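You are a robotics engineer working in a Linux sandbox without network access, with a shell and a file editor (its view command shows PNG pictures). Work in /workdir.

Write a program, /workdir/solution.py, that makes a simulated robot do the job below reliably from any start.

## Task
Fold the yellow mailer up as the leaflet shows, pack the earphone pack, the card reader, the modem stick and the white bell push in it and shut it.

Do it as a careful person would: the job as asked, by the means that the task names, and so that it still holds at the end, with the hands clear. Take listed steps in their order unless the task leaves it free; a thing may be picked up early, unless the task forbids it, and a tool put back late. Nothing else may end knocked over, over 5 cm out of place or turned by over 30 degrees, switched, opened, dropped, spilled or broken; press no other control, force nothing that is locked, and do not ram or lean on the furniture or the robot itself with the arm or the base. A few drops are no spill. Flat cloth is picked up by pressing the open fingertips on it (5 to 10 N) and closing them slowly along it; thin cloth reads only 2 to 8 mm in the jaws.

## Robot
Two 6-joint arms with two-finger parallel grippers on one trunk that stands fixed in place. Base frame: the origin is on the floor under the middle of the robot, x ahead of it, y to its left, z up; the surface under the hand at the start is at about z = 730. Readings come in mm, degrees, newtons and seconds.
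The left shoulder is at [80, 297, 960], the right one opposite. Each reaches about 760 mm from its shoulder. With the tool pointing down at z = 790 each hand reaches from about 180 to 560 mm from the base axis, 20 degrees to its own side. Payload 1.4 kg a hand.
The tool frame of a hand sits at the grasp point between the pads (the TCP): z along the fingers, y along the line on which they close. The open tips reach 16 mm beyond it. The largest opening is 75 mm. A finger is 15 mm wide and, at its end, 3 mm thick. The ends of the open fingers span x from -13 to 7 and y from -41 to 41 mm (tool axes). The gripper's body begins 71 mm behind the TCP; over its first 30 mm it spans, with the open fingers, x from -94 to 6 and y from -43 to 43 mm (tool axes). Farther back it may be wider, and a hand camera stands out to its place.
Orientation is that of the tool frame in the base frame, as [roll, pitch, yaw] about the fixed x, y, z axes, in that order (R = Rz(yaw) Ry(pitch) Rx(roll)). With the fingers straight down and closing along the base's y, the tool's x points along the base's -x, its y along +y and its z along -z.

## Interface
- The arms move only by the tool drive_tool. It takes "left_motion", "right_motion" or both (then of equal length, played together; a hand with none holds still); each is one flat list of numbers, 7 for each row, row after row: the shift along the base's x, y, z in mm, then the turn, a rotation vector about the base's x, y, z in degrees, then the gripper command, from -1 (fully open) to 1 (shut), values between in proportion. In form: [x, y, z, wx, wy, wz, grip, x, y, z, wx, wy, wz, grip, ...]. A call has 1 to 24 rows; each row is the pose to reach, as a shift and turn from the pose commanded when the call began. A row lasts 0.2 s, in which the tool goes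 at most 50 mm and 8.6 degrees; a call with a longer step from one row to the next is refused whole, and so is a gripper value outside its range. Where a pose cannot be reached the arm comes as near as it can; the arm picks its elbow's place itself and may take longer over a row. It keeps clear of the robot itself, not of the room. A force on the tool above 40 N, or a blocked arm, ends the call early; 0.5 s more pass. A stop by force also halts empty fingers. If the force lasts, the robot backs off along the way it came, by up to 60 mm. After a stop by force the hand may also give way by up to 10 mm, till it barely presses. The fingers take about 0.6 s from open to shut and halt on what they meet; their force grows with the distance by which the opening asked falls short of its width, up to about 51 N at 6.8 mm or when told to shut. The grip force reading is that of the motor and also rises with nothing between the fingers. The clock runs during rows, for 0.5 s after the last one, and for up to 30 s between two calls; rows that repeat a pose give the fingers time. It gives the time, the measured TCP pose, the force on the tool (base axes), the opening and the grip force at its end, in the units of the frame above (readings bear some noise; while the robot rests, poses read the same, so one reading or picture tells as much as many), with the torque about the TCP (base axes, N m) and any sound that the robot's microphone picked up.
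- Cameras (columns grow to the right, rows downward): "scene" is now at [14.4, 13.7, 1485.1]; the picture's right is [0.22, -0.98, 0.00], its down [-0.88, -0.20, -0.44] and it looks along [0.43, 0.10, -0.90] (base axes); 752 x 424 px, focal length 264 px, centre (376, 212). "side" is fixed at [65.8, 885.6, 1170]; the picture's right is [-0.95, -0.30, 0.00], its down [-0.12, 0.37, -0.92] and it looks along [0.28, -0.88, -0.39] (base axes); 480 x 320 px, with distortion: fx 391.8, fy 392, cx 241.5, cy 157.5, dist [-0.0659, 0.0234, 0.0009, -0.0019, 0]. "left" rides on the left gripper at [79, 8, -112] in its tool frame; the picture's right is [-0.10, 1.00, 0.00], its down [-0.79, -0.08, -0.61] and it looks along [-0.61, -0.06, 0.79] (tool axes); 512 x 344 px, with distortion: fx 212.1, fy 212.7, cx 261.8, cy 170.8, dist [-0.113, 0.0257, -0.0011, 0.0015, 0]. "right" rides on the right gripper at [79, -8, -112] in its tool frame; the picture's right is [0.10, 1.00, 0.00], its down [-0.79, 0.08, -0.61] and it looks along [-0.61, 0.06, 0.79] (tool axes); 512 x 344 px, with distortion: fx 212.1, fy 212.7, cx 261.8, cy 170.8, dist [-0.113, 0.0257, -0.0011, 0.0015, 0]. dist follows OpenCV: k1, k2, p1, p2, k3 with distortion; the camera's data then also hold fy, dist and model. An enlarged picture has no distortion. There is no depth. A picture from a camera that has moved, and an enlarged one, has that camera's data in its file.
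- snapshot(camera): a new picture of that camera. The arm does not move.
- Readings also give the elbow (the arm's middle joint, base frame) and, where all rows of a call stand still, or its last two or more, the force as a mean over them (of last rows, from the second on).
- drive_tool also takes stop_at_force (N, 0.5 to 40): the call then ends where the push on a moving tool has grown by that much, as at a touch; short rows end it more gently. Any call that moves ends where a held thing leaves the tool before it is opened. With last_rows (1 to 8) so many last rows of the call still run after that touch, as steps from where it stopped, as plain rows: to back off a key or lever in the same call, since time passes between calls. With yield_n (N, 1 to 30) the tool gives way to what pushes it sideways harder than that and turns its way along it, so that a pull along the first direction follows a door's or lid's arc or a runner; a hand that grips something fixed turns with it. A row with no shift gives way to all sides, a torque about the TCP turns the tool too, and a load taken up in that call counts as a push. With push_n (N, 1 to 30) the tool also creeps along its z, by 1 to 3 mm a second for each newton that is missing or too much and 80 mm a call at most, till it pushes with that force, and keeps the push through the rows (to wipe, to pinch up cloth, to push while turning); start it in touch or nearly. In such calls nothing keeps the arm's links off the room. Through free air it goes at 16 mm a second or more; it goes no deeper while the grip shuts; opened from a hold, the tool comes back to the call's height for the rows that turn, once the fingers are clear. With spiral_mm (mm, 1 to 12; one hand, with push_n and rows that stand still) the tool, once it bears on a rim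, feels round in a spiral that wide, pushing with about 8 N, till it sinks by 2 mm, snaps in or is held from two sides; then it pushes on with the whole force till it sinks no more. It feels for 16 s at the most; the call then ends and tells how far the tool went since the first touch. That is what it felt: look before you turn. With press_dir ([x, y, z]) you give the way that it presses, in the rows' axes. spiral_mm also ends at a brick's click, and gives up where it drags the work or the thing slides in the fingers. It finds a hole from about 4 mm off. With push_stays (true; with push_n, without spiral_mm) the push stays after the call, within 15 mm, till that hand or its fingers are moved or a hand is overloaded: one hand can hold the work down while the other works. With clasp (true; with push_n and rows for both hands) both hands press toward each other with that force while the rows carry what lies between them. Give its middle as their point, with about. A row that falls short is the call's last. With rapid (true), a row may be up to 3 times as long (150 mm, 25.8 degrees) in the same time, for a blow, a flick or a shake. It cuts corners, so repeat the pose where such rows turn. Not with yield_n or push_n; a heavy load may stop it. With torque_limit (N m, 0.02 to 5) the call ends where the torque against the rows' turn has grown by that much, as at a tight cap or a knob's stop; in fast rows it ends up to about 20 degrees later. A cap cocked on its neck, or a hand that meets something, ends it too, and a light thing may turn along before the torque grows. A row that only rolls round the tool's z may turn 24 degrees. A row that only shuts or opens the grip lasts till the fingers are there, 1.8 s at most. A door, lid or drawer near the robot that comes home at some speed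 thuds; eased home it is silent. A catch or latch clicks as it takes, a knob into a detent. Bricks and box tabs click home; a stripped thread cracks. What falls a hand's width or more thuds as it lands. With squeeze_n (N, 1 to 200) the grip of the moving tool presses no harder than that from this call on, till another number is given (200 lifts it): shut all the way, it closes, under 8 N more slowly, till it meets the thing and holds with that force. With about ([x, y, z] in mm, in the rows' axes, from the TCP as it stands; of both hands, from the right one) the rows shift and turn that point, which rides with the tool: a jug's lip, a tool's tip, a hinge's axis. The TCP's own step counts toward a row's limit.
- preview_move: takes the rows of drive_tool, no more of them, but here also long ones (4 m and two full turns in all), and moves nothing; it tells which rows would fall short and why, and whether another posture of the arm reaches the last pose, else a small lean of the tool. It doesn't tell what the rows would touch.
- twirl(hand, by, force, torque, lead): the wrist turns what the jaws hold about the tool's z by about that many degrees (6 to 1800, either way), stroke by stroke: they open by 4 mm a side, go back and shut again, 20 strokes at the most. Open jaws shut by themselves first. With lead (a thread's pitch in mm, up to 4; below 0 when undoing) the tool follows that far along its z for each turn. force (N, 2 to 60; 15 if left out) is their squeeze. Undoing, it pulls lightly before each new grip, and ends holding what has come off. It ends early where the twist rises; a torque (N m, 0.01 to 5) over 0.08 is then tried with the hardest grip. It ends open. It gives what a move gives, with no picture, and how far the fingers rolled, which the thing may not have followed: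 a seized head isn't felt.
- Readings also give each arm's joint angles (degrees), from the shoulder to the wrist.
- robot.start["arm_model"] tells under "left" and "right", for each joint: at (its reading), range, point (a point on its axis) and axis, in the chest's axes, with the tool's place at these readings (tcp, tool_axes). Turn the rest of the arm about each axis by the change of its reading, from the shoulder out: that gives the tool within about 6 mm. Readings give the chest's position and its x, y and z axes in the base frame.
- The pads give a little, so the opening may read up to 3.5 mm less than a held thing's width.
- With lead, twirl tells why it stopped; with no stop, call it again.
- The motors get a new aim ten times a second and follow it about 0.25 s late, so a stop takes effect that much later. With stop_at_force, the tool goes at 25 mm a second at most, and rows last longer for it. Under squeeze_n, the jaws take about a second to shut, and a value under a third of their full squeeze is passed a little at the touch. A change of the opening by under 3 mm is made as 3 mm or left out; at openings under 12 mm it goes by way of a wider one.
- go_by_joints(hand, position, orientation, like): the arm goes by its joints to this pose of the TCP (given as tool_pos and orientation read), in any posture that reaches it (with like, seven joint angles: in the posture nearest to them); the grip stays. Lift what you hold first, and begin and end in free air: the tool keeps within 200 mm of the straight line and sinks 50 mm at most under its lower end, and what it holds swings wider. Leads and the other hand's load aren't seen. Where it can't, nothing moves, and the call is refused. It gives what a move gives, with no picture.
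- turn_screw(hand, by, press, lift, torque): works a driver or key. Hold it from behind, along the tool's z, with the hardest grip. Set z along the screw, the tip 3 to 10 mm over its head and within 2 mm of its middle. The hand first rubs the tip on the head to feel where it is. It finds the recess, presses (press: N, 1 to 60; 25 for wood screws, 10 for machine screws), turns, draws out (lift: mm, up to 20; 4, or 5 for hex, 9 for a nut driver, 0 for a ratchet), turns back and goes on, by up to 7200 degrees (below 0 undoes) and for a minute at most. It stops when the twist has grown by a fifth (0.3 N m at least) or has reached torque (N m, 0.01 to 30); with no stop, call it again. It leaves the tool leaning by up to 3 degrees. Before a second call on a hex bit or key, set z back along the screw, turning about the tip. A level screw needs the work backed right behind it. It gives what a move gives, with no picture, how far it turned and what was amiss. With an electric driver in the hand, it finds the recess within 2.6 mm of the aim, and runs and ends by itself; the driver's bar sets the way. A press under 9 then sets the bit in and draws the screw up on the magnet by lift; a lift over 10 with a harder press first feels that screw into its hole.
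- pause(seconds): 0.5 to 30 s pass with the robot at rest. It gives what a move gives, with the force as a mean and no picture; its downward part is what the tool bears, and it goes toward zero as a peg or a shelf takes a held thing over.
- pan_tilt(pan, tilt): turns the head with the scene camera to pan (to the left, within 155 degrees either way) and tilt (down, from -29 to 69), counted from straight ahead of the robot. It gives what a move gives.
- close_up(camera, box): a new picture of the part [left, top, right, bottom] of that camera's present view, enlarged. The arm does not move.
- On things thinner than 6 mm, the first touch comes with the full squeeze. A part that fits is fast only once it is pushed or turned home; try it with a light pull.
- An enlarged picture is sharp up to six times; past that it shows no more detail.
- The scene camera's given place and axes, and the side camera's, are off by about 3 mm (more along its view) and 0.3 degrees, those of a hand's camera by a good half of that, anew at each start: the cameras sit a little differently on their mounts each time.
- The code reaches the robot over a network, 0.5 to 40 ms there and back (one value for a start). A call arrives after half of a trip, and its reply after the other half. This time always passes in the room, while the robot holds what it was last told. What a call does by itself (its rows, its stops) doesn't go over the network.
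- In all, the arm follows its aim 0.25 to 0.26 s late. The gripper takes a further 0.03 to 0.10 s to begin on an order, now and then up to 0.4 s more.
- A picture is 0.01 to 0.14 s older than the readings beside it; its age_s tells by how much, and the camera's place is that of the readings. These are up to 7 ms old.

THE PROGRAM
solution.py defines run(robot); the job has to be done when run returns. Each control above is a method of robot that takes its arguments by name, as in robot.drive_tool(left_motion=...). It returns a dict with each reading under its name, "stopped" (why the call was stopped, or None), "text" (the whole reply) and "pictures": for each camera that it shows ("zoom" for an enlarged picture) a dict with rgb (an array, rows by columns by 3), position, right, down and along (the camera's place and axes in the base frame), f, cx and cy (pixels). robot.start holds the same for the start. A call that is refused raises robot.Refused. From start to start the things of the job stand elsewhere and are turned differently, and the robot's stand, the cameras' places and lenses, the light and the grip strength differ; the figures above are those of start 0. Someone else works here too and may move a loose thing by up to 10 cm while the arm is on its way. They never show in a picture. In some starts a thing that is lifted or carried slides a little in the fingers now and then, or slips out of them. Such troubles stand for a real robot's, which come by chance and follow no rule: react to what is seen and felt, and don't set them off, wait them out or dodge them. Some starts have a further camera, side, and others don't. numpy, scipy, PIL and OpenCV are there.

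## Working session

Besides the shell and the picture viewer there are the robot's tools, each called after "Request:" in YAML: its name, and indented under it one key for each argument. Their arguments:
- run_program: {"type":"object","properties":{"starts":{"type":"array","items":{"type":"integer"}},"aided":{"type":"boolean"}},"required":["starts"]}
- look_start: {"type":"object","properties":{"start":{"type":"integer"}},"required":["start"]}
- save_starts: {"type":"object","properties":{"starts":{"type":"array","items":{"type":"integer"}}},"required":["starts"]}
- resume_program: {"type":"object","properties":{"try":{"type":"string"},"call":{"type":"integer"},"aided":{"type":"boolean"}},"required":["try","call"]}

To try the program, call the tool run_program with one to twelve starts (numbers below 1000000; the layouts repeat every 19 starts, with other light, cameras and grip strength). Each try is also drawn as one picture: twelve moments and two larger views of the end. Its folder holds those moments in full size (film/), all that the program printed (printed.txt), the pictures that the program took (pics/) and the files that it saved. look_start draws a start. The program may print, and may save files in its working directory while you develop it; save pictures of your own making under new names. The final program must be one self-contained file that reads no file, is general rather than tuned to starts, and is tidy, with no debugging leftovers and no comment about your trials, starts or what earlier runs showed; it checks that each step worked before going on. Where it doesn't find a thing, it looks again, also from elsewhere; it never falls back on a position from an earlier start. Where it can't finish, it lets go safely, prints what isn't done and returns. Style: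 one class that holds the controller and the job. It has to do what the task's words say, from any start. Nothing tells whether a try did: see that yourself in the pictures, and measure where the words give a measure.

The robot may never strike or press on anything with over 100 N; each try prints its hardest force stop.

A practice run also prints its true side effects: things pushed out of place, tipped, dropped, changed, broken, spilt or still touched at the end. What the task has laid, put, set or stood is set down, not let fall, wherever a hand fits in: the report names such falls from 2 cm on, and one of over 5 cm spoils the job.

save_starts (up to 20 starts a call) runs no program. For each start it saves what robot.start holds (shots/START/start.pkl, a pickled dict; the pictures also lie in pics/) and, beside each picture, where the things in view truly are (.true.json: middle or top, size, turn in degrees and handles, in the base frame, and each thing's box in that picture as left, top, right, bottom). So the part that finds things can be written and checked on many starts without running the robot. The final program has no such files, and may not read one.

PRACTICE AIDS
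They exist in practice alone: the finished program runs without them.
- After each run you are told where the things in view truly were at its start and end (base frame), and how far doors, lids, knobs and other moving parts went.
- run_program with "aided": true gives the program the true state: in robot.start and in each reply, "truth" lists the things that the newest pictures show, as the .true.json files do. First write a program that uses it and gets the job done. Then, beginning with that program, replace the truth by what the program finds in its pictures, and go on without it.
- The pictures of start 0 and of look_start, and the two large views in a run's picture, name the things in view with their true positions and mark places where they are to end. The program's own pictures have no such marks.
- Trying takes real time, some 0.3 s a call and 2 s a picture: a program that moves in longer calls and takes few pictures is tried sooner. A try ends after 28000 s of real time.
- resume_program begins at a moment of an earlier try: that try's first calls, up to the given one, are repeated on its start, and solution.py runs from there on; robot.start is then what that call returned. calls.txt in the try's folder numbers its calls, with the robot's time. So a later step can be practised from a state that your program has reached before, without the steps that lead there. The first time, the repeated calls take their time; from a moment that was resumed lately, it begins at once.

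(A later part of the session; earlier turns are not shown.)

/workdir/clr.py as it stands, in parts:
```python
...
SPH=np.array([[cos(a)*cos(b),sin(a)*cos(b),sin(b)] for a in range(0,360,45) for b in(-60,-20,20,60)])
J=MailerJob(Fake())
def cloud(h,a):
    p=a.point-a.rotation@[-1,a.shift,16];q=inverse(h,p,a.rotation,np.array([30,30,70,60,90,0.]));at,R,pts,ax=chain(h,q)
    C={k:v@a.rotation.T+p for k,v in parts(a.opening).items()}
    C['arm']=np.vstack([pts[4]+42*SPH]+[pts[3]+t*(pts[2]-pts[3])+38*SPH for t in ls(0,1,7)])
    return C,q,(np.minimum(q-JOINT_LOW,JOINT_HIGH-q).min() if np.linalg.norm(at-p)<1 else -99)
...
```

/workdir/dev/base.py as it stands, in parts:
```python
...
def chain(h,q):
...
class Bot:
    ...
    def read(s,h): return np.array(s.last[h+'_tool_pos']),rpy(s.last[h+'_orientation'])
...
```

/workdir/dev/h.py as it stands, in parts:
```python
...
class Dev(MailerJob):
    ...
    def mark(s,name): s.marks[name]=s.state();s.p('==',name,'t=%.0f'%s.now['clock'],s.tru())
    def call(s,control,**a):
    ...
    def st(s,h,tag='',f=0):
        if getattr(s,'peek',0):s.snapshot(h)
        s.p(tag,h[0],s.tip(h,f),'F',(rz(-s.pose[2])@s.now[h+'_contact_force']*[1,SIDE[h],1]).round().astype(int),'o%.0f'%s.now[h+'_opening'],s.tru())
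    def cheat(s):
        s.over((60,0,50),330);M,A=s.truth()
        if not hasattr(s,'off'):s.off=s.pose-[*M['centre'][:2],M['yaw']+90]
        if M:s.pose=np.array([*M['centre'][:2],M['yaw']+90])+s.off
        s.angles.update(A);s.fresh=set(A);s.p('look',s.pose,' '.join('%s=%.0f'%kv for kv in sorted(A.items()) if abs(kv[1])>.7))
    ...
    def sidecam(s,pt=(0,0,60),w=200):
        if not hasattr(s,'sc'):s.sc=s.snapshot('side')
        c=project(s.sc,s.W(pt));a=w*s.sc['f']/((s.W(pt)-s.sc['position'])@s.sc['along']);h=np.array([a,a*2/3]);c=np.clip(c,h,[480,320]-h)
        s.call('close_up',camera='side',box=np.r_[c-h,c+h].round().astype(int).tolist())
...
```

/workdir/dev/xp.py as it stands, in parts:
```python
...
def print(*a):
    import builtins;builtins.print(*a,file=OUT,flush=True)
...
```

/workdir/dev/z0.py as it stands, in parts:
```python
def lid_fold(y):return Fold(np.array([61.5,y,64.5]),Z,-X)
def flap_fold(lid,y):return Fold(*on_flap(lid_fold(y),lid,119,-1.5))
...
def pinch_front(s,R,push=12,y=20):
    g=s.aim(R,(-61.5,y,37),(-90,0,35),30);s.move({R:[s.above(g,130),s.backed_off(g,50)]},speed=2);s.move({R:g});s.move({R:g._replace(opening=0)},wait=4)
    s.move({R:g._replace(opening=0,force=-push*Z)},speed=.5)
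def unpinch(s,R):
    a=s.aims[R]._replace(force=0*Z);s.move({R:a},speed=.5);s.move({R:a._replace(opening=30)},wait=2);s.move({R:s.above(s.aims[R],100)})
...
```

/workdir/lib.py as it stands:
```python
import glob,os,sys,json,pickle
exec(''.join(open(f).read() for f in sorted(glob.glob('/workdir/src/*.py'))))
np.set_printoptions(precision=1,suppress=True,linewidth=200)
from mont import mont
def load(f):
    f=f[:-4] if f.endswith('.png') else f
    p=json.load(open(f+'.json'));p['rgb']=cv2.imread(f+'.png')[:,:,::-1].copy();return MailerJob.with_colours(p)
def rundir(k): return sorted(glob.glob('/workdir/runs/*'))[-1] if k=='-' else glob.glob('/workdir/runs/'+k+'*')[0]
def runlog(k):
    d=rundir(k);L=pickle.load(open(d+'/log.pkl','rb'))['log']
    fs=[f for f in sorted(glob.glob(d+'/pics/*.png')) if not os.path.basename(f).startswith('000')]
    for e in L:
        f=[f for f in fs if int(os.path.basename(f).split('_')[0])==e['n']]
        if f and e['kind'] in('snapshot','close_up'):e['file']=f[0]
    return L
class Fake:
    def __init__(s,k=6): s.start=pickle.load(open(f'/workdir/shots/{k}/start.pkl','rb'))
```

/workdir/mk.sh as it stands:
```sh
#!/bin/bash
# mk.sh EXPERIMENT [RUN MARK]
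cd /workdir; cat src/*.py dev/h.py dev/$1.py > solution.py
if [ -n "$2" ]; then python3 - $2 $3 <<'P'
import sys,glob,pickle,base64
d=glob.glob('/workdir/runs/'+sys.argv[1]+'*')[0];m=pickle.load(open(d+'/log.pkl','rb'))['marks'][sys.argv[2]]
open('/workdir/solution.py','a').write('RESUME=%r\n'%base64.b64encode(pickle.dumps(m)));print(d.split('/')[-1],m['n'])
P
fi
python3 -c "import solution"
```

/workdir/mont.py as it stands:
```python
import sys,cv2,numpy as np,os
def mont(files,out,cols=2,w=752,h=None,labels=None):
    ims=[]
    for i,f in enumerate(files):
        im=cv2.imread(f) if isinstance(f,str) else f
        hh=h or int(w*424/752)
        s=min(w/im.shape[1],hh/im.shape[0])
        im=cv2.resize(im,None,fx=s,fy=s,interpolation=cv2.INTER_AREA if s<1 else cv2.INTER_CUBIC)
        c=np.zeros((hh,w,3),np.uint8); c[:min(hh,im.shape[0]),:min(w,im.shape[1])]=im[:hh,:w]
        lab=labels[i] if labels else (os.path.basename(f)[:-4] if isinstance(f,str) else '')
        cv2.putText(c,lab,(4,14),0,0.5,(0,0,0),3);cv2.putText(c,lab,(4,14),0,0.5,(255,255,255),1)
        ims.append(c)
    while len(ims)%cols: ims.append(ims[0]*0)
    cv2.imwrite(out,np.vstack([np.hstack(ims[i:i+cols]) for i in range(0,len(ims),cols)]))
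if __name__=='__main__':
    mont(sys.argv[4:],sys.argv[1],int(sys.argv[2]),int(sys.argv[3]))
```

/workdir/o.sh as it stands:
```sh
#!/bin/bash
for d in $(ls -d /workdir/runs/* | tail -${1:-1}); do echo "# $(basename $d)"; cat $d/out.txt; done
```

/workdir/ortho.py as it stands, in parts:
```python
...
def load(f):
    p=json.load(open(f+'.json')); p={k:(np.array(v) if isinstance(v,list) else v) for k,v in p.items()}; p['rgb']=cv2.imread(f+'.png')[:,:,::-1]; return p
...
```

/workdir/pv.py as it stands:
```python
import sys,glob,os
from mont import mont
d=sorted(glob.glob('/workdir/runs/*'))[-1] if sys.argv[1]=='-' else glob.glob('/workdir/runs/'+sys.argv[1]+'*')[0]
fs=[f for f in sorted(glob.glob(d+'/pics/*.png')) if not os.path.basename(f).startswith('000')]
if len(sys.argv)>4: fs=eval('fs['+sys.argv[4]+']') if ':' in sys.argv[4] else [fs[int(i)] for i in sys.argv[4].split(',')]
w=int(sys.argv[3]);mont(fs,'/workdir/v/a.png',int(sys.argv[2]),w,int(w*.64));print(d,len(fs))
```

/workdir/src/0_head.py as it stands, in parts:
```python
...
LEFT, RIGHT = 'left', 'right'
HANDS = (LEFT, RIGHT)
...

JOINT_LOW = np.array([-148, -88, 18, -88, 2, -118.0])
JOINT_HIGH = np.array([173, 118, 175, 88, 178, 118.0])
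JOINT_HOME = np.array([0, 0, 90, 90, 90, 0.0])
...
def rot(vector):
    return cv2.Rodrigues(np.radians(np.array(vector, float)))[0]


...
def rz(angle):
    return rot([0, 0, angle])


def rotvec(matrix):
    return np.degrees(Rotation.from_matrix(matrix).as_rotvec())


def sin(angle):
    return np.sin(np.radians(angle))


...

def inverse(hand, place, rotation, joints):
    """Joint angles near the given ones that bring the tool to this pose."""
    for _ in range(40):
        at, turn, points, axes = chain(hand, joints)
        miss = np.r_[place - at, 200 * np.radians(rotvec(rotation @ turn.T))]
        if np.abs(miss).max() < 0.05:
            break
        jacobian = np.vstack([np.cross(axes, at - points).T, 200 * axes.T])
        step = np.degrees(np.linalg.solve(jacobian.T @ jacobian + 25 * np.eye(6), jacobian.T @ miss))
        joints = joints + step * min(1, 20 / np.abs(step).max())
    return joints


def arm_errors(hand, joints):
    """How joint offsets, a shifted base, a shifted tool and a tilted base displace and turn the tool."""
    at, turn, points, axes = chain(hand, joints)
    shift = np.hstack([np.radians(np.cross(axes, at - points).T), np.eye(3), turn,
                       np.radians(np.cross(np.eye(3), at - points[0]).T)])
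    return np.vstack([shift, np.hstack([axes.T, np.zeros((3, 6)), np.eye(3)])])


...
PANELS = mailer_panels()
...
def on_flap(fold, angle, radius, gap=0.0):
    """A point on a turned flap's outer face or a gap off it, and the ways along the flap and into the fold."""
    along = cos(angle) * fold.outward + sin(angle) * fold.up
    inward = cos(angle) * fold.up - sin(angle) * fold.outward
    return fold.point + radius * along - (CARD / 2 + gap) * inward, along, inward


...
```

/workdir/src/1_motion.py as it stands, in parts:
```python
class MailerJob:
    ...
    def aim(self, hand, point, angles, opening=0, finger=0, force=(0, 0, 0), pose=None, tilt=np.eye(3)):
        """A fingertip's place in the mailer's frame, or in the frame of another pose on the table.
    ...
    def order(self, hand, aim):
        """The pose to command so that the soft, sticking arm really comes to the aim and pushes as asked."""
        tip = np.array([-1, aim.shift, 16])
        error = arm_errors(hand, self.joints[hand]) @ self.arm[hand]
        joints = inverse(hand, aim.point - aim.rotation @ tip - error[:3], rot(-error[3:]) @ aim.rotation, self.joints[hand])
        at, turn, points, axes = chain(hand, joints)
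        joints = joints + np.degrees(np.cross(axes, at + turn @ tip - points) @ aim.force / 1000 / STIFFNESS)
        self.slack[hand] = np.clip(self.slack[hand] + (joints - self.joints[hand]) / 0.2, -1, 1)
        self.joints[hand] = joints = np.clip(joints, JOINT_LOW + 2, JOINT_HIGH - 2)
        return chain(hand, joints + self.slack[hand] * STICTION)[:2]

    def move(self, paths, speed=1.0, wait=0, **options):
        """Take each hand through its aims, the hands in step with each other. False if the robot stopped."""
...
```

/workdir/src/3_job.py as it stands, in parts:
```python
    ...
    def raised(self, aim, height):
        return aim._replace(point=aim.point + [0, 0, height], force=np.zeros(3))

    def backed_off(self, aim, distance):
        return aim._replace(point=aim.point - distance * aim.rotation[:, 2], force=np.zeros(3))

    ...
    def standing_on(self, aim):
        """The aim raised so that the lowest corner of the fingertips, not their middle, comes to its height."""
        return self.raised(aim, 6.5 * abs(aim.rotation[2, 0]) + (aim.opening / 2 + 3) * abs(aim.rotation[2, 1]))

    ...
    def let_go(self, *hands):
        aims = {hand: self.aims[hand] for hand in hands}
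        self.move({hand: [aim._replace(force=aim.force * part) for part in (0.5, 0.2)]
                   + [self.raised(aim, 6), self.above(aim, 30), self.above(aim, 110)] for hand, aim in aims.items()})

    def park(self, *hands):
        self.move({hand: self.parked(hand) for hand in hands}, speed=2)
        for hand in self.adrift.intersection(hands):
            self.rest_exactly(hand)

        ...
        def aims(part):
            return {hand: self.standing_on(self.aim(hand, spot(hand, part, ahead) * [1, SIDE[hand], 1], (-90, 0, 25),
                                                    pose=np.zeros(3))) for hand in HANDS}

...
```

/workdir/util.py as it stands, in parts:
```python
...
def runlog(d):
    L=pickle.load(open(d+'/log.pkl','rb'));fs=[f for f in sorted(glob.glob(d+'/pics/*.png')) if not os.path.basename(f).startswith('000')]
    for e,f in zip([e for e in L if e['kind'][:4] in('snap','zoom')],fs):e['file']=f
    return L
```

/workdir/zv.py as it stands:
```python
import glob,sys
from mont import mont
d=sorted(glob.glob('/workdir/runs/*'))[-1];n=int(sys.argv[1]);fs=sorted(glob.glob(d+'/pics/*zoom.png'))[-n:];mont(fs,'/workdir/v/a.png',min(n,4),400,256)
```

View /workdir/start0/pics/000_scene.png

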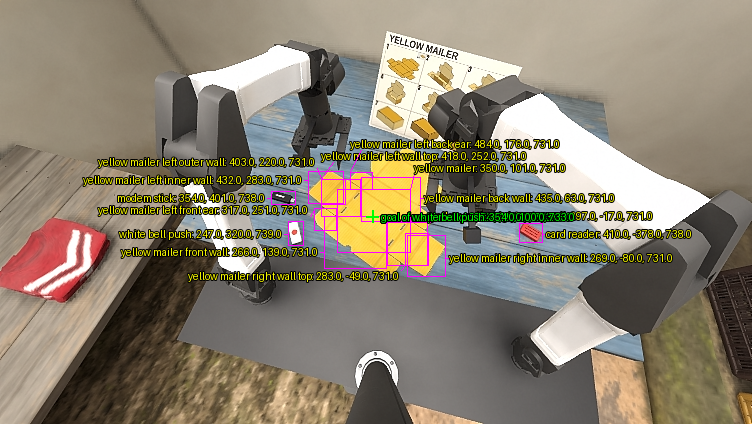

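```bash
cd /workdir && python3 - <<'E'
from clr import *
L=runlog('053')
seen=set()
for e in L:
    for t in e.get('truth') or []:
        if t['name'] not in seen and any(k in t['name'] for k in('flap','lid','bell','mailer left wall top')):seen.add(t['name']);print({k:v for k,v in t.items() if k!='box'})
m=pickle.load(open(rundir('053')+'/log.pkl','rb'))['marks']
for k in m:print(k,m[k]['n'],m[k]['pose'],[m[k]['aims'][h][0] for h in HANDS])
exec(open('dev/z0.py').read())
A={k:90 for k in PANELS if k not in('base','lid','flap')}
for x0 in(330,360,400,440):
  J.pose=np.array([x0,0,0.])
  for b in(0,25,50,70):
    ok=[a for a in range(-120,91,5) if cloud(LEFT,J.aim(LEFT,(40,20,183),(-90,a,b)))[2]>3]
    print(x0,b,min(ok),max(ok),end=' | ')
  print()
E
```

```text
{'name': 'white bell push', 'centre': [624.0, 239.0, 739.0], 'size': [70.0, 30.0, 18.0], 'yaw': 139.0, 'tilt': 0, 'foot_top_z': [730.0, 748.0]}
{'name': 'yellow mailer right lid wing', 'centre': [425.0, -111.0, 855.0], 'handles': [[424.0, -133.0, 868.0]], 'moves': 'turns', 'axis': [0.0, 0.0, -1.0], 'pivot': [425.0, -87.0, 853.0], 'now': 0.4, 'shut_open': [90.0, 0.0]}
{'name': 'yellow mailer lid', 'centre': [427.0, 0.0, 854.0], 'moves': 'turns', 'axis': [-0.02, -1.0, 0.0], 'pivot': [427.0, 0.0, 794.0], 'now': 0.5, 'shut_open': [90.0, 0.0]}
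{'name': 'yellow mailer left wall top', 'centre': [366.0, 96.0, 795.0], 'moves': 'turns', 'axis': [1.0, -0.02, 0.0], 'pivot': [366.0, 99.0, 795.0], 'now': 88.7, 'shut_open': [90.0, 0.0]}
{'name': 'yellow mailer left lid wing', 'centre': [432.0, 109.0, 856.0], 'handles': [[433.0, 132.0, 869.0]], 'moves': 'turns', 'axis': [0.0, 0.0, 1.0], 'pivot': [431.0, 86.0, 853.0], 'now': -0.4, 'shut_open': [90.0, 0.0]}
{'name': 'yellow mailer tuck flap', 'centre': [448.0, -2.0, 941.0], 'handles': [[451.0, -2.0, 961.0]], 'moves': 'turns', 'axis': [-0.03, -1.0, 0.0], 'pivot': [445.0, -2.0, 913.0], 'now': -0.2, 'shut_open': [90.0, 0.0]}
wings 269 [369.9  -2.4  -2.6] [array([300., 400., 900.]), array([ 300., -400.,  900.])]
flap 287 [368.9  -3.4  -3.6] [array([300., 400., 900.]), array([ 300., -400.,  900.])]
lid 299 [368.9  -3.4  -3.6] [array([358.5,  19.3, 862.5]), array([ 300., -400.,  900.])]
tucked 315 [368.9  -3.4  -3.6] [array([338.2,  10.3, 838.9]), array([ 300.3, -398.3,  899.8])]
330 0 -85 0 | 330 25 -80 20 | 330 50 -75 45 | 330 70 -70 75 | 
360 0 -90 0 | 360 25 -80 15 | 360 50 -75 35 | 360 70 -75 70 | 
400 0 -90 -10 | 400 25 -85 10 | 400 50 -80 30 | 400 70 -80 60 | 
440 0 -90 -15 | 440 25 -85 5 | 440 50 -85 20 | 440 70 -85 45 | 
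```

```bash
cd /workdir && cat > dev/z2.body <<'E'
def fold_flap(s,L):
    P=lambda f,o,F=(0,0,0):s.aim(L,on_flap(flap_fold(0,22),f,28,-1.5)[0],(-90,-f,30),o,0,F)
    a=P(0,40);s.move({L:[s.backed_off(a,110),s.backed_off(a,55)]},speed=2);s.move({L:a});s.move({L:P(0,0)},wait=4)
    for f in(0,25,50,72):s.move({L:P(f,0,(1.5*(f>0),0,-6))},speed=.6);s.st(L,'pf%d'%f)
    U=lambda f,r,F:s.aim(L,on_flap(flap_fold(0,22),f,r)[0],(-90,np.interp(f,[72,130],[-68,-50]),30),28,1,(0,0,-F))
    s.move({L:U(72,30,6)},wait=2);s.st(L,'open',1)
    for f,r,F in[(75,42,6),(90,42,6),(105,42,6.5),(120,42,7),(132,42,8)]:s.move({L:U(f,r,F)},speed=.5);s.st(L,'up%d %s'%(f,on_flap(flap_fold(0,22),f,r)[0]),1)
    s.call('pause',seconds=4);s.move({L:[U(f,42,0) for f in(110,90,70,55)]},speed=.6);s.move({L:s.backed_off(s.aims[L],45)});s.st(L,'off')
def across(s,L,lid,f,force,r=42,v=42,b=55,more=0):
    far=on_flap(lid_fold(45),lid,119-v)[0];near=on_flap(flap_fold(lid,45),f,r)[0];d=far-near;o=np.linalg.norm(d)
    up=np.cross(d/o,Y);s.want=(near+far)/2+6.5*sin(b)*up
    return s.aim(L,s.want,(-90,np.degrees(np.arctan2(-d[2],d[0])),b),min(o+more,75),0,force)
def experiment(s):
    s.peek=1;s.mute=('ear','top','inner','outer','front','back');L=LEFT
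    fold_flap(s,L);s.move({L:s.aim(L,(-20,120,240),(-90,0,40),75)},speed=1.5);s.cheat();s.mark('flap')
    l,f=s.angles['lid'],s.angles['flap']
    a=across(s,L,l,f,0*Z,v=25,more=20);s.move({L:[s.raised(s.backed_off(a,50),30),s.backed_off(a,30),a]});s.st(L,'astride');s.sidecam((0,0,120),130)
    for lid,f,v,F in[(l,f+5,25,(0,0,-3)),(l+3,95,28,(-.5,0,-5)),(l+6,114,32,(-1.4,0,-5)),(25,114,32,(0,0,-5)),(42,114,32,(1,0,-4.5)),(56,114,32,(1,0,-4)),(67,114,32,(1,0,-4))]:
        s.move({L:across(s,L,lid,f,F,v=v)},speed=.5,wait=2);s.st(L,'roll%d,%d %s'%(lid,f,s.want))
    s.sidecam((0,0,80),130);s.mark('tucked')
    O=lambda lid,a,o,F,b:s.standing_on(s.aim(L,on_flap(lid_fold(45),lid,87)[0],(-90,a,b),0))._replace(opening=o,shift=o/2,force=-F*Z)
    for k in[(74,-18,54,3.5,52),(82,0,58,5,45),(90,10,58,8,40),(90,10,58,14,40)]:s.move({L:O(*k)},speed=.4,wait=2);s.st(L,'shut',1)
    s.let_go(L);s.park(*HANDS);s.cheat();s.sidecam((0,0,80),130)
E
cat dev/z0.py dev/z2.body > dev/z2.py; ./mk.sh z2 053 wings
```

```text
053_start6 269
```

Request:
resume_program:
  try: "053_start6"
  call: 269
  aided: true

```text
start 6: the program ran to its end; ended at 467 s after 60 calls; force stops 0; side effects: spares box left roll is still touched; picture: runs/055_start6/film.png
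truly, at the start (base frame, mm): yellow mailer middle [389.0, -10.0, 731.0], turned -91.0 degrees; earphone pack middle [549.0, -370.0, 738.0], turned 3.0 degrees; yellow mailer inside top [393.0, -11.0, 733.0], turned -91.0 degrees; card reader middle [543.0, -234.0, 738.0], turned -74.0 degrees; modem stick middle [475.0, 277.0, 738.0], turned 90.0 degrees; white bell push middle [624.0, 239.0, 739.0], turned 139.0 degrees; yellow mailer right wall top middle [384.0, -175.0, 731.0], turned to 0.0 degrees (shut 90.0, open 0.0); yellow mailer right inner wall middle [384.0, -210.0, 731.0], turned to 0.0 degrees (shut 90.0, open 0.0); yellow mailer right outer wall middle [385.0, -140.0, 731.0], turned to 0.0 degrees (shut 90.0, open 0.0); yellow mailer right front ear middle [294.0, -130.0, 731.0], turned to -0.0 degrees (shut 90.0, open 0.0); yellow mailer right back ear middle [477.0, -135.0, 731.0], turned to 0.0 degrees (shut 90.0, open 0.0); yellow mailer front wall middle [296.0, -8.0, 731.0], turned to 0.0 degrees (shut 90.0, open 0.0); yellow mailer back wall middle [482.0, -13.0, 731.0], turned to -0.0 degrees (shut 90.0, open 0.0); yellow mailer right lid wing middle [571.0, -126.0, 731.0], turned to 0.0 degrees (shut 90.0, open 0.0); yellow mailer lid middle [573.0, -15.0, 731.0], turned to -0.0 degrees (shut 90.0, open 0.0); yellow mailer left front ear middle [300.0, 114.0, 731.0], turned to -0.0 degrees (shut 90.0, open 0.0)
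truly, at the end (base frame, mm): yellow mailer middle [219.0, -23.0, 732.0], turned -45.0 degrees; earphone pack middle [549.0, -370.0, 738.0], turned 3.0 degrees; yellow mailer inside top [222.0, -20.0, 733.0], turned -45.0 degrees; card reader middle [543.0, -234.0, 738.0], turned -74.0 degrees; modem stick middle [475.0, 277.0, 738.0], turned 90.0 degrees; white bell push middle [624.0, 239.0, 739.0], turned 139.0 degrees; yellow mailer right wall top middle [286.0, -91.0, 795.0], turned to 83.5 degrees (shut 90.0, open 0.0); yellow mailer right outer wall middle [289.0, -93.0, 763.0], turned to 89.6 degrees (shut 90.0, open 0.0); yellow mailer right lid wing middle [300.0, -62.0, 853.0], turned to 95.3 degrees (shut 90.0, open 0.0); yellow mailer right inner wall middle [284.0, -88.0, 765.0], turned to 95.8 degrees (shut 90.0, open 0.0); yellow mailer left lid wing middle [182.0, 58.0, 852.0], turned to 99.1 degrees (shut 90.0, open 0.0); yellow mailer left back ear middle [176.0, 68.0, 761.0], turned to 89.6 degrees (shut 90.0, open 0.0); yellow mailer front wall middle [176.0, -66.0, 763.0], turned to 89.9 degrees (shut 90.0, open 0.0); yellow mailer lid middle [257.0, 15.0, 854.0], turned to 5.7 degrees (shut 90.0, open 0.0); yellow mailer tuck flap middle [240.0, -2.0, 935.0], turned to 32.5 degrees (shut 90.0, open 0.0); yellow mailer left wall top middle [152.0, 45.0, 794.0], turned to 88.5 degrees (shut 90.0, open 0.0)
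truly, parts that move: yellow mailer right wall top turns from 90 (shut) to 0 (open) degrees: 0 at the start, 0 to 83.5 on the way, 83.5 at the end; yellow mailer right inner wall turns from 90 (shut) to 0 (open) degrees: 0 at the start, 0 to 95.9 on the way, 95.8 at the end; yellow mailer right outer wall turns from 90 (shut) to 0 (open) degrees: 0 at the start, 0 to 89.6 on the way, 89.6 at the end; yellow mailer right front ear turns from 90 (shut) to 0 (open) degrees: -0 at the start, -0 to -0 on the way, -0 at the end; yellow mailer right back ear turns from 90 (shut) to 0 (open) degrees: 0 at the start, 0 to 89.6 on the way, 89.5 at the end; yellow mailer front wall turns from 90 (shut) to 0 (open) degrees: 0 at the start, 0 to 91.2 on the way, 89.9 at the end; yellow mailer back wall turns from 90 (shut) to 0 (open) degrees: -0 at the start, -0 to 91.2 on the way, 90.8 at the end; yellow mailer right lid wing turns from 90 (shut) to 0 (open) degrees: 0 at the start, 0 to 161.9 on the way, 95.3 at the end
```

```bash
cd /workdir && ./o.sh && python3 zv.py 5
```

```text
# 055_start6
274 pf0 l [ 62.   22.4 210.6] F [-8  4  3] o2 M[368, 0, 732],-2,t0 lwi=99 li=1 rwi=96
276 pf25 l [ 49.7  23.9 208.5] F [ 5 -4  7] o2 M[368, 1, 734],-2,t2 fl=22 lwi=99 li=5 rwi=96
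278 pf50 l [ 40.3  23.6 201. ] F [ 3 -2  4] o2 M[368, 1, 734],-2,t2 fl=48 lwi=99 li=5 rwi=96
280 pf72 l [ 34.2  24.3 191.5] F [ 0 -1  6] o2 M[368, 0, 734],-2,t2 fl=71 lwi=99 li=5 rwi=96
282 open l [ 31.1  23.7 189.4] F [2 0 0] o28 M[368, 0, 731],-2,t0 fl=59 lwi=99 li=8 rwi=96
284 up75 [ 21.3  22.  195.8] l [ 17.9  24.6 187. ] F [ 3 -3  0] o28 M[368, 0, 731],-2,t0 fl=52 lwi=99 li=13 rwi=96
286 up90 [ 19.5  22.  185. ] l [ 20.7  25.  187.2] F [-1  1  2] o28 M[368, 0, 731],-2,t0 fl=50 lwi=99 li=12 rwi=96
288 up105 [ 20.5  22.  174.1] l [ 24.4  22.5 182.9] F [0 0 3] o28 M[368, 0, 731],-2,t0 fl=45 lwi=99 li=14 rwi=96
290 up120 [ 24.4  22.  163.8] l [ 30.3  21.9 172.8] F [-3  2 11] o28 M[367, 0, 731],-2,t0 fl=37 lwi=99 li=17 rwi=96
292 up132 [ 29.3  22.  156.5] l [ 40.   22.1 175. ] F [-4  3 10] o29 M[367, 0, 732],-2,t0 fl=41 lwi=99 li=13 rwi=96
296 off l [-11.8  44.  213.8] F [ 4 -5 -2] o28 M[357, 4, 731],-3,t0 fl=35 lwi=99 li=7 rwi=96
298 look [358.9   1.6  -3.6] back=91 flap=33 front=90 left back ear=90 left front ear=90 left inner=91 left outer=90 left top=88 left wing=99 lid=5 right back ear=90 right front ear=90 right inner=96 right outer=90 right top=83 right wing=96
298 == flap t=435 M[357, 4, 731],-3,t0 fl=33 lwi=99 li=5 rwi=96
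300 astride l [128.9  23.5 107.9] F [7 0 0] o75 M[357, 4, 731],-3,t0 fl=33 lwi=99 li=5 rwi=96
304 roll5,38 [ 43.  45. 189.] l [124.4  26.7 107.1] F [-2  0  0] o65 M[357, 4, 731],-3,t0 fl=33 lwi=99 li=5 rwi=96
306 roll8,95 [ 28.3  45.  169.3] l [ 22.7  50.7 150.2] F [6 1 0] o50 M[314, 9, 731],14,t0 fl=33 lwi=99 li=6 rwi=95
308 roll11,114 [ 25.3  45.  159.3] l [ 15.1  50.3 141.4] F [6 0 0] o44 M[309, 8, 731],15,t0 fl=33 lwi=99 li=6 rwi=95
310 roll25,114 [  4.   45.  148.1] l [ -4.7  52.7 131.5] F [ 5  0 -1] o44 M[291, 4, 731],18,t0 fl=33 lwi=99 li=7 rwi=95
312 roll42,114 [-17.9  45.  127.7] l [-22.7  53.6 115.3] F [5 0 0] o44 M[261, -1, 732],29,t0 fl=33 lwi=99 li=8 rwi=95
314 roll56,114 [-30.8  45.  106.6] l [-40.7  54.1  90.1] F [1 1 2] o44 M[228, -15, 732],39,t3 fl=33 lwi=99 li=6 rwi=95
316 roll67,114 [-37.2  45.   88.2] l [-44.7  55.7  71.8] F [2 0 4] o44 M[225, -19, 733],41,t8 lwi=108 li=6 rwi=95
317 == tucked t=454 M[225, -19, 733],41,t8 lwi=108 li=6 rwi=95
319 shut l [-31.3  52.5  82. ] F [ 0 -1 -3] o53 M[219, -23, 732],45,t0 fl=33 lwi=99 li=6 rwi=95
321 shut l [-36.8  56.4  66. ] F [-4  0  2] o59 M[219, -23, 732],45,t0 fl=32 lwi=99 li=6 rwi=95
323 shut l [-40.4  60.4  49.2] F [-4  0  2] o59 M[219, -23, 732],45,t0 lwi=99 li=6 rwi=95
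325 shut l [-55.3  71.7  33.5] F [ 0 -1  3] o59 M[219, -23, 732],45,t0 lwi=99 li=6 rwi=95
328 look [220.9 -25.4  44.4] back=91 flap=32 front=90 left back ear=90 left front ear=90 left inner=91 left outer=90 left top=88 left wing=99 lid=6 right back ear=90 right front ear=90 right inner=96 right outer=90 right top=84 right wing=95
329 end t=467 real=88
```

```bash
cd /workdir
cat > t1.py <<'E'
from clr import *
exec(open('dev/z0.py').read())
A={k:90 for k in PANELS if k not in('base','lid','flap')}
def sols(h,a):
    p=a.point-a.rotation@[-1,a.shift,16];o=[]
    for q4 in(-60,0,60):
      for q6 in(-100,0,100):
        q=inverse(h,p,a.rotation,np.array([20,30,70,q4,120,q6],float));at,R,_,_=chain(h,q);q=(q+180)%360-180
        if np.linalg.norm(at-p)<1:o.append((np.minimum(q-JOINT_LOW,JOINT_HIGH-q).min(),tuple(q.round())))
    return max(o) if o else None
for pose in((370,0,0),(400,-50,0),(400,0,-20)):
  J.pose=np.array(pose,float);print(pose)
  for flip in(0,180):
    for l,f in((0,0),(0,50),(0,100),(0,150),(30,100),(60,105)):
      a=J.aim(LEFT,on_flap(flap_fold(l,65),f,28,-1.5)[0],(-90,-l-f+flip,90))
      m,q=sols(LEFT,a);print('  ',flip,l,f,'%.0f'%m,np.array(q).astype(int))
E
python3 t1.py
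```

```text
(370, 0, 0)
   0 0 0 6 [  8  30 128 -68   8   0]
   0 0 50 7 [  9  29 142 -81   9 -50]
   0 0 100 -9 [  10   43  143  -97   10 -100]
   0 0 150 -32 [   9   57  131  -98    9 -150]
   0 30 100 -29 [  12   59  148 -117   12 -130]
   0 60 105 -47 [  12   77  139 -126   12 -165]
   180 0 0 -62 [   8   48  126  -84    8 -180]
   180 0 50 -12 [  8  48 123 -81   8 130]
   180 0 100 6 [  8  46 123 -79   8  80]
   180 0 150 6 [  8  43 125 -78   8  30]
   180 30 100 -3 [  9  43 139 -91   9  50]
   180 60 105 -22 [  11   53  147 -110   11   15]
(400, -50, 0)
   0 0 0 12 [ 14  36 117 -63  14   0]
   0 0 50 13 [ 16  34 131 -75  16 -50]
   0 0 100 -1 [  17   46  133  -89   17 -100]
   0 0 150 -32 [  16   59  121  -90   16 -150]
   0 30 100 -18 [  20   57  139 -106   20 -130]
   0 60 105 -47 [  20   74  131 -115   20 -165]
   180 0 0 -62 [  14   52  115  -77   14 -180]
   180 0 50 -12 [ 14  52 112 -74  14 130]
   180 0 100 12 [ 14  50 112 -72  14  80]
   180 0 150 12 [ 14  47 114 -72  14  30]
   180 30 100 4 [ 16  46 128 -84  16  50]
   180 60 105 -12 [  19   53  138 -100   19   15]
(400, 0, -20)
   0 0 0 -12 [ 10  48  93 -51 -10   0]
   0 0 50 -13 [  9  43 111 -64 -11 -50]
   0 0 100 -13 [   9   52  113  -75  -11 -100]
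   0 0 150 -32 [  10   65  100  -75  -10 -150]
   0 30 100 -14 [   8   59  122  -90  -12 -130]
   0 60 105 -28 [  7  86  68 116  13  15]
   180 0 0 -62 [  10   61   92  -63  -10 -180]
   180 0 50 -12 [ 11  62  88 -60  -9 130]
   180 0 100 -11 [ 11  60  87 -58  -9  80]
   180 0 150 -11 [ 11  57  90 -58  -9  30]
   180 30 100 -13 [  9  53 107 -71 -11  50]
   180 60 105 -14 [  8  56 119 -85 -12  15]
```

```bash
cd /workdir && python3 - <<'E'
from lib import *
L=runlog('055')
for e in L:
    for t in e.get('truth') or []:
        if 'flap' in t['name'] and e['n']<297 and e['kind']=='snapshot':
            P=e['pose'];f=lambda p:rz(-P[2])@(np.array(p)-[P[0],P[1],730])
            print(e['n'],f(t['pivot']),f(t['centre']),t['now'],e['now']['left_orientation'],e['now']['left_moment'],e['now']['left_grasp_force'])
print(pickle.load(open(rundir('055')+'/log.pkl','rb'))['marks']['flap']['off'])
E
python3 pv.py - 3 500 0:6
```

```text
274 [ 59.    3.1 184. ] [ 59.    3.1 212. ] -0.4 [-176.9, 29.0, 90.0] [-0.31, -0.18, 0.05] 57.9
276 [ 58.    3.1 184. ] [ 46.    3.5 210. ] 22.5 [154.5, 26.9, 76.3] [0.32, 0.28, 0.12] 57.9
278 [ 59.    3.1 184. ] [ 37.    3.1 202. ] 48.3 [128.0, 19.0, 65.3] [0.05, 0.14, 0.0] 58.2
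280 [ 59.    3.1 184. ] [ 32.    2.9 192. ] 70.7 [107.3, 9.2, 59.9] [0.03, 0.09, -0.03] 58.0
282 [ 43.    3.4 183. ] [ 16.9   3.2 194. ] 59.3 [111.7, 11.7, 60.5] [-0.04, -0.13, 0.03] 1.6
284 [ 29.    2.8 180. ] [  3.    2.5 192. ] 51.8 [113.5, 11.8, 60.6] [-0.02, -0.1, 0.01] 1.3
286 [ 30.    2.8 181. ] [  4.9   2.6 193. ] 50.5 [115.4, 13.8, 62.1] [-0.01, -0.19, 0.04] 2.0
288 [ 26.    2.6 180. ] [  2.    2.5 194. ] 44.9 [118.3, 15.8, 62.9] [0.02, -0.2, 0.07] 2.6
290 [ 20.    2.3 178. ] [ -3.    2.3 194. ] 37.2 [122.5, 17.6, 63.9] [0.24, -0.03, 0.12] 2.7
292 [ 30.    1.8 181. ] [  7.    1.7 197. ] 41.4 [123.4, 18.5, 65.0] [0.11, -0.21, 0.02] 3.4
296 [ 30.8   5.8 183. ] [ 11.8   6.  204. ] 34.7 [110.7, 12.1, 59.9] [-0.15, -0.06, -0.07] 0.0
[ 1.9 -2.4 -0.6]
/workdir/runs/055_start6 6
```

View /workdir/v/a.png

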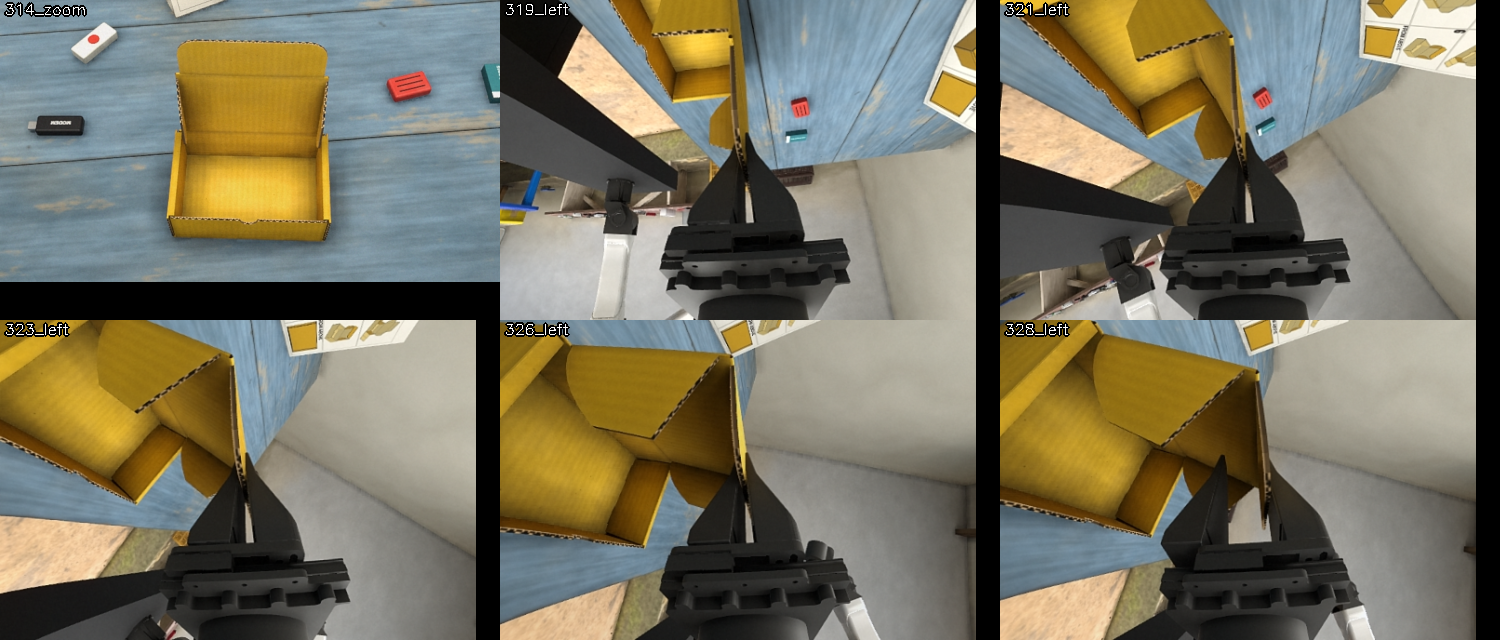

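```bash
cd /workdir && python3 - <<'E'
t=open('dev/z2.body').read()
i=t.index('def across')
t='''def fold_flap(s,L):
    P=lambda f,o,F=(0,0,0):s.aim(L,on_flap(flap_fold(0,22),f,35,-1.5)[0],(-90,-f,20),o,0,F)
    a=P(0,40);s.move({L:[s.backed_off(a,110),s.backed_off(a,55)]},speed=2);s.move({L:a});s.move({L:P(0,0)},wait=4)
    for f in(0,25,50,82):s.move({L:P(f,0,(0,0,-4-f/20))},speed=.6);s.st(L,'pf%d'%f)
    s.mark('pinched')
    U=lambda f,o,F:s.aim(L,on_flap(flap_fold(0,22),f,36)[0],(-90,np.interp(f,[100,130],[-82,-65]),20),o,1,(0,0,-F))
    for f,o,F in[(90,0,9),(100,13,9),(112,20,9),(124,28,9),(132,28,10)]:s.move({L:U(f,o,F)},speed=.5,wait=2);s.st(L,'up%d %s'%(f,on_flap(flap_fold(0,22),f,36)[0]),1)
    s.call('pause',seconds=4);s.move({L:[U(f,34,F) for f,F in((115,6),(95,3),(75,0),(55,0))]},speed=.6);s.move({L:s.backed_off(s.aims[L],45)});s.st(L,'off')
def carry(s,R,pose):
    pinch_front(s,R,1);s.pose=np.array(pose,float);s.move({R:s.aim(R,(-61.5,20,37),(-90,0,35),0,0,(1,0,-1))},speed=.5);unpinch(s,R);s.park(R);s.cheat()
'''+t[i:].replace("    fold_flap(s,L);","    carry(s,RIGHT,(410,0,0));s.mark('far');fold_flap(s,L);").replace("    a=across(s,L,l,f,0*Z","    if f<62:return\n    a=across(s,L,l,f,0*Z").replace("b=55","b=60")
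open('dev/z2.body','w').write(t)
E
cat dev/z0.py dev/z2.body > dev/z2.py; ./mk.sh z2 053 wings
```

```text
053_start6 269
```

Request:
resume_program:
  try: "053_start6"
  call: 269
  aided: true

```text
start 6: the program ran to its end; ended at 450 s after 37 calls; force stops 0; side effects: none; picture: runs/056_start6/film.png
truly, at the start (base frame, mm): yellow mailer middle [389.0, -10.0, 731.0], turned -91.0 degrees; earphone pack middle [549.0, -370.0, 738.0], turned 3.0 degrees; yellow mailer inside top [393.0, -11.0, 733.0], turned -91.0 degrees; card reader middle [543.0, -234.0, 738.0], turned -74.0 degrees; modem stick middle [475.0, 277.0, 738.0], turned 90.0 degrees; white bell push middle [624.0, 239.0, 739.0], turned 139.0 degrees; yellow mailer right wall top middle [384.0, -175.0, 731.0], turned to 0.0 degrees (shut 90.0, open 0.0); yellow mailer right inner wall middle [384.0, -210.0, 731.0], turned to 0.0 degrees (shut 90.0, open 0.0); yellow mailer right outer wall middle [385.0, -140.0, 731.0], turned to 0.0 degrees (shut 90.0, open 0.0); yellow mailer right front ear middle [294.0, -130.0, 731.0], turned to -0.0 degrees (shut 90.0, open 0.0); yellow mailer right back ear middle [477.0, -135.0, 731.0], turned to 0.0 degrees (shut 90.0, open 0.0); yellow mailer front wall middle [296.0, -8.0, 731.0], turned to 0.0 degrees (shut 90.0, open 0.0); yellow mailer back wall middle [482.0, -13.0, 731.0], turned to -0.0 degrees (shut 90.0, open 0.0); yellow mailer right lid wing middle [571.0, -126.0, 731.0], turned to 0.0 degrees (shut 90.0, open 0.0); yellow mailer lid middle [573.0, -15.0, 731.0], turned to -0.0 degrees (shut 90.0, open 0.0); yellow mailer left front ear middle [300.0, 114.0, 731.0], turned to -0.0 degrees (shut 90.0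, open 0.0)
truly, at the end (base frame, mm): yellow mailer middle [446.0, 14.0, 731.0], turned -90.0 degrees; earphone pack middle [549.0, -370.0, 738.0], turned 3.0 degrees; yellow mailer inside top [450.0, 14.0, 733.0], turned -90.0 degrees; card reader middle [543.0, -234.0, 738.0], turned -74.0 degrees; modem stick middle [475.0, 277.0, 738.0], turned 90.0 degrees; white bell push middle [624.0, 239.0, 739.0], turned 139.0 degrees; yellow mailer tuck flap middle [390.0, 14.0, 880.0], turned to 33.3 degrees (shut 90.0, open 0.0); yellow mailer left lid wing middle [445.0, 97.0, 819.0], turned to 99.0 degrees (shut 90.0, open 0.0); yellow mailer left wall top middle [446.0, 109.0, 795.0], turned to 88.4 degrees (shut 90.0, open 0.0); yellow mailer lid middle [462.0, 14.0, 835.0], turned to 46.2 degrees (shut 90.0, open 0.0); yellow mailer left front ear middle [412.0, 109.0, 762.0], turned to 89.5 degrees (shut 90.0, open 0.0); yellow mailer left outer wall middle [446.0, 112.0, 763.0], turned to 89.6 degrees (shut 90.0, open 0.0); yellow mailer left inner wall middle [446.0, 105.0, 764.0], turned to 91.0 degrees (shut 90.0, open 0.0); yellow mailer front wall middle [384.0, 14.0, 763.0], turned to 90.4 degrees (shut 90.0, open 0.0); yellow mailer right lid wing middle [445.0, -71.0, 819.0], turned to 95.4 degrees (shut 90.0, open 0.0); yellow mailer back wall middle [506.0, 14.0, 763.0], turned to 91.2 degrees (shut 90.0, open 0.0)
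truly, parts that move: yellow mailer right wall top turns from 90 (shut) to 0 (open) degrees: 0 at the start, 0 to 83.6 on the way, 83.6 at the end; yellow mailer right inner wall turns from 90 (shut) to 0 (open) degrees: 0 at the start, 0 to 95.9 on the way, 95.7 at the end; yellow mailer right outer wall turns from 90 (shut) to 0 (open) degrees: 0 at the start, 0 to 89.6 on the way, 89.6 at the end; yellow mailer right front ear turns from 90 (shut) to 0 (open) degrees: -0 at the start, -0 to -0 on the way, -0 at the end; yellow mailer right back ear turns from 90 (shut) to 0 (open) degrees: 0 at the start, 0 to 89.5 on the way, 89.5 at the end; yellow mailer front wall turns from 90 (shut) to 0 (open) degrees: 0 at the start, 0 to 90.5 on the way, 90.4 at the end; yellow mailer back wall turns from 90 (shut) to 0 (open) degrees: -0 at the start, -0 to 91.2 on the way, 91.2 at the end; yellow mailer right lid wing turns from 90 (shut) to 0 (open) degrees: 0 at the start, 0 to 95.6 on the way, 95.4 at the end
```

```bash
cd /workdir && ./o.sh && python3 zv.py 5
```

```text
# 056_start6
279 look [406.9   2.6  -0.6] back=90 front=90 left back ear=90 left front ear=90 left inner=91 left outer=90 left top=88 left wing=99 lid=-1 right back ear=90 right front ear=90 right inner=96 right outer=90 right top=84 right wing=96
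279 == far t=421 M[405, 5, 731],0,t0 lwi=99 rwi=96
284 pf0 l [ 77.2  16.  193.4] F [-11   7  -4] o0 M[405, 5, 731],0,t0 lwi=99 li=2 rwi=96
286 pf25 l [ 38.5  28.3 194.6] F [ 6 -3  2] o0 M[367, 7, 731],8,t0 fl=1 lwi=99 li=6 rwi=96
288 pf50 l [ 34.6  26.8 207.9] F [ 3 -3  9] o0 M[367, 6, 731],8,t0 fl=6 lwi=99 li=13 rwi=96
290 pf82 l [ 16.8  31.3 156.3] F [0 1 4] o0 M[424, 13, 731],0,t0 fl=57 lwi=99 li=40 rwi=95
290 == pinched t=433 M[424, 13, 731],0,t0 fl=57 lwi=99 li=40 rwi=95
292 up90 [ 25.5  22.  185. ] l [ 15.2  32.9 147.7] F [ 0 -1  4] o0 M[431, 15, 731],0,t0 fl=50 lwi=99 li=47 rwi=95
294 up100 [ 25.8  22.  178.7] l [ 14.8  33.5 140.1] F [-1  0  4] o13 M[443, 17, 732],0,t0 fl=36 lwi=99 li=59 rwi=95
296 up112 [ 27.6  22.  171.4] l [ 15.9  33.4 132.2] F [-2  0 -1] o20 M[445, 16, 731],0,t0 fl=33 lwi=99 li=66 rwi=95
298 up124 [ 30.8  22.  164.6] l [ 17.   33.6 125. ] F [-1  0 -2] o28 M[445, 17, 731],0,t0 fl=33 lwi=99 li=72 rwi=95
300 up132 [ 33.7  22.  160.5] l [ 17.1  34.2 115.6] F [-1 -2 -2] o28 M[444, 17, 731],-1,t0 fl=33 lwi=99 li=76 rwi=95
304 off l [-11.4  39.5 193.7] F [ 3 -1 -1] o34 M[446, 14, 731],0,t0 fl=33 lwi=99 li=46 rwi=95
306 look [447.9  11.6  -0.6] back=91 flap=33 front=90 left back ear=90 left front ear=90 left inner=91 left outer=90 left top=88 left wing=99 lid=46 right back ear=90 right front ear=90 right inner=96 right outer=90 right top=84 right wing=95
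306 == flap t=450 M[446, 14, 731],0,t0 fl=33 lwi=99 li=46 rwi=95
306 end t=450 real=55
```

```bash
cd /workdir && python3 - <<'E'
t=open('src/0_head.py').read()
old=t[t.index('def inverse'):t.index('def arm_errors')]
new='''def inverse(hand, point, rotation, tip, joints):
    """Joint angles near the given ones that bring a tip of the tool to a point. At a joint's limit the tool leans."""
    for _ in range(40):
        at, turn, points, axes = chain(hand, joints)
        at = at + turn @ tip
        miss = np.r_[point - at, 25 * np.radians(rotvec(rotation @ turn.T))]
        jacobian = np.vstack([np.cross(axes, at - points).T, 25 * axes.T])
        for _ in range(2):
            step = np.degrees(np.linalg.solve(jacobian.T @ jacobian + 4 * np.eye(6), jacobian.T @ miss))
            jacobian[:, np.where(step < 0, joints <= JOINT_LOW, joints >= JOINT_HIGH)] = 0
        if np.abs(step).max() < 0.005:
            break
        joints = np.clip(joints + step * min(1, 15 / np.abs(step).max()), JOINT_LOW, JOINT_HIGH)
    return joints


'''
t=t.replace(old,new).replace("[-148, -88, 18, -88, 2, -118.0]","[-146, -86, 20, -86, 4, -116.0]").replace("[173, 118, 175, 88, 178, 118.0]","[171, 116, 173, 86, 176, 116.0]")
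open('src/0_head.py','w').write(t)
t=open('src/1_motion.py').read()
t=t.replace("inverse(hand, aim.point - aim.rotation @ tip - error[:3], rot(-error[3:]) @ aim.rotation, self.joints[hand])","inverse(hand, aim.point - error[:3] + (rotation - aim.rotation) @ tip, rotation, tip, self.joints[hand])")
t=t.replace("        joints = inverse(hand, aim.point -","        rotation = rot(-error[3:]) @ aim.rotation\n        joints = inverse(hand, aim.point -")
t=t.replace("JOINT_LOW + 2, JOINT_HIGH - 2","JOINT_LOW, JOINT_HIGH")
open('src/1_motion.py','w').write(t)
t=open('clr.py').read()
t=t.replace("J=MailerJob(Fake())",old.replace('def inverse','def free_ik')+"J=MailerJob(Fake())").replace("q=inverse(h,p,","q=free_ik(h,p,")
open('clr.py','w').write(t)
t=open('dev/z2.body').read()
t=t.replace("(-90,-f,20)","(-90,-f,35)").replace("[-82,-65]),20)","[-82,-65]),35)").replace("carry(s,RIGHT,(410,0,0));s.mark('far');","")
open('dev/z2.body','w').write(t)
E
cat dev/z0.py dev/z2.body > dev/z2.py; ./mk.sh z2 056 far
```

```text
056_start6 279
```

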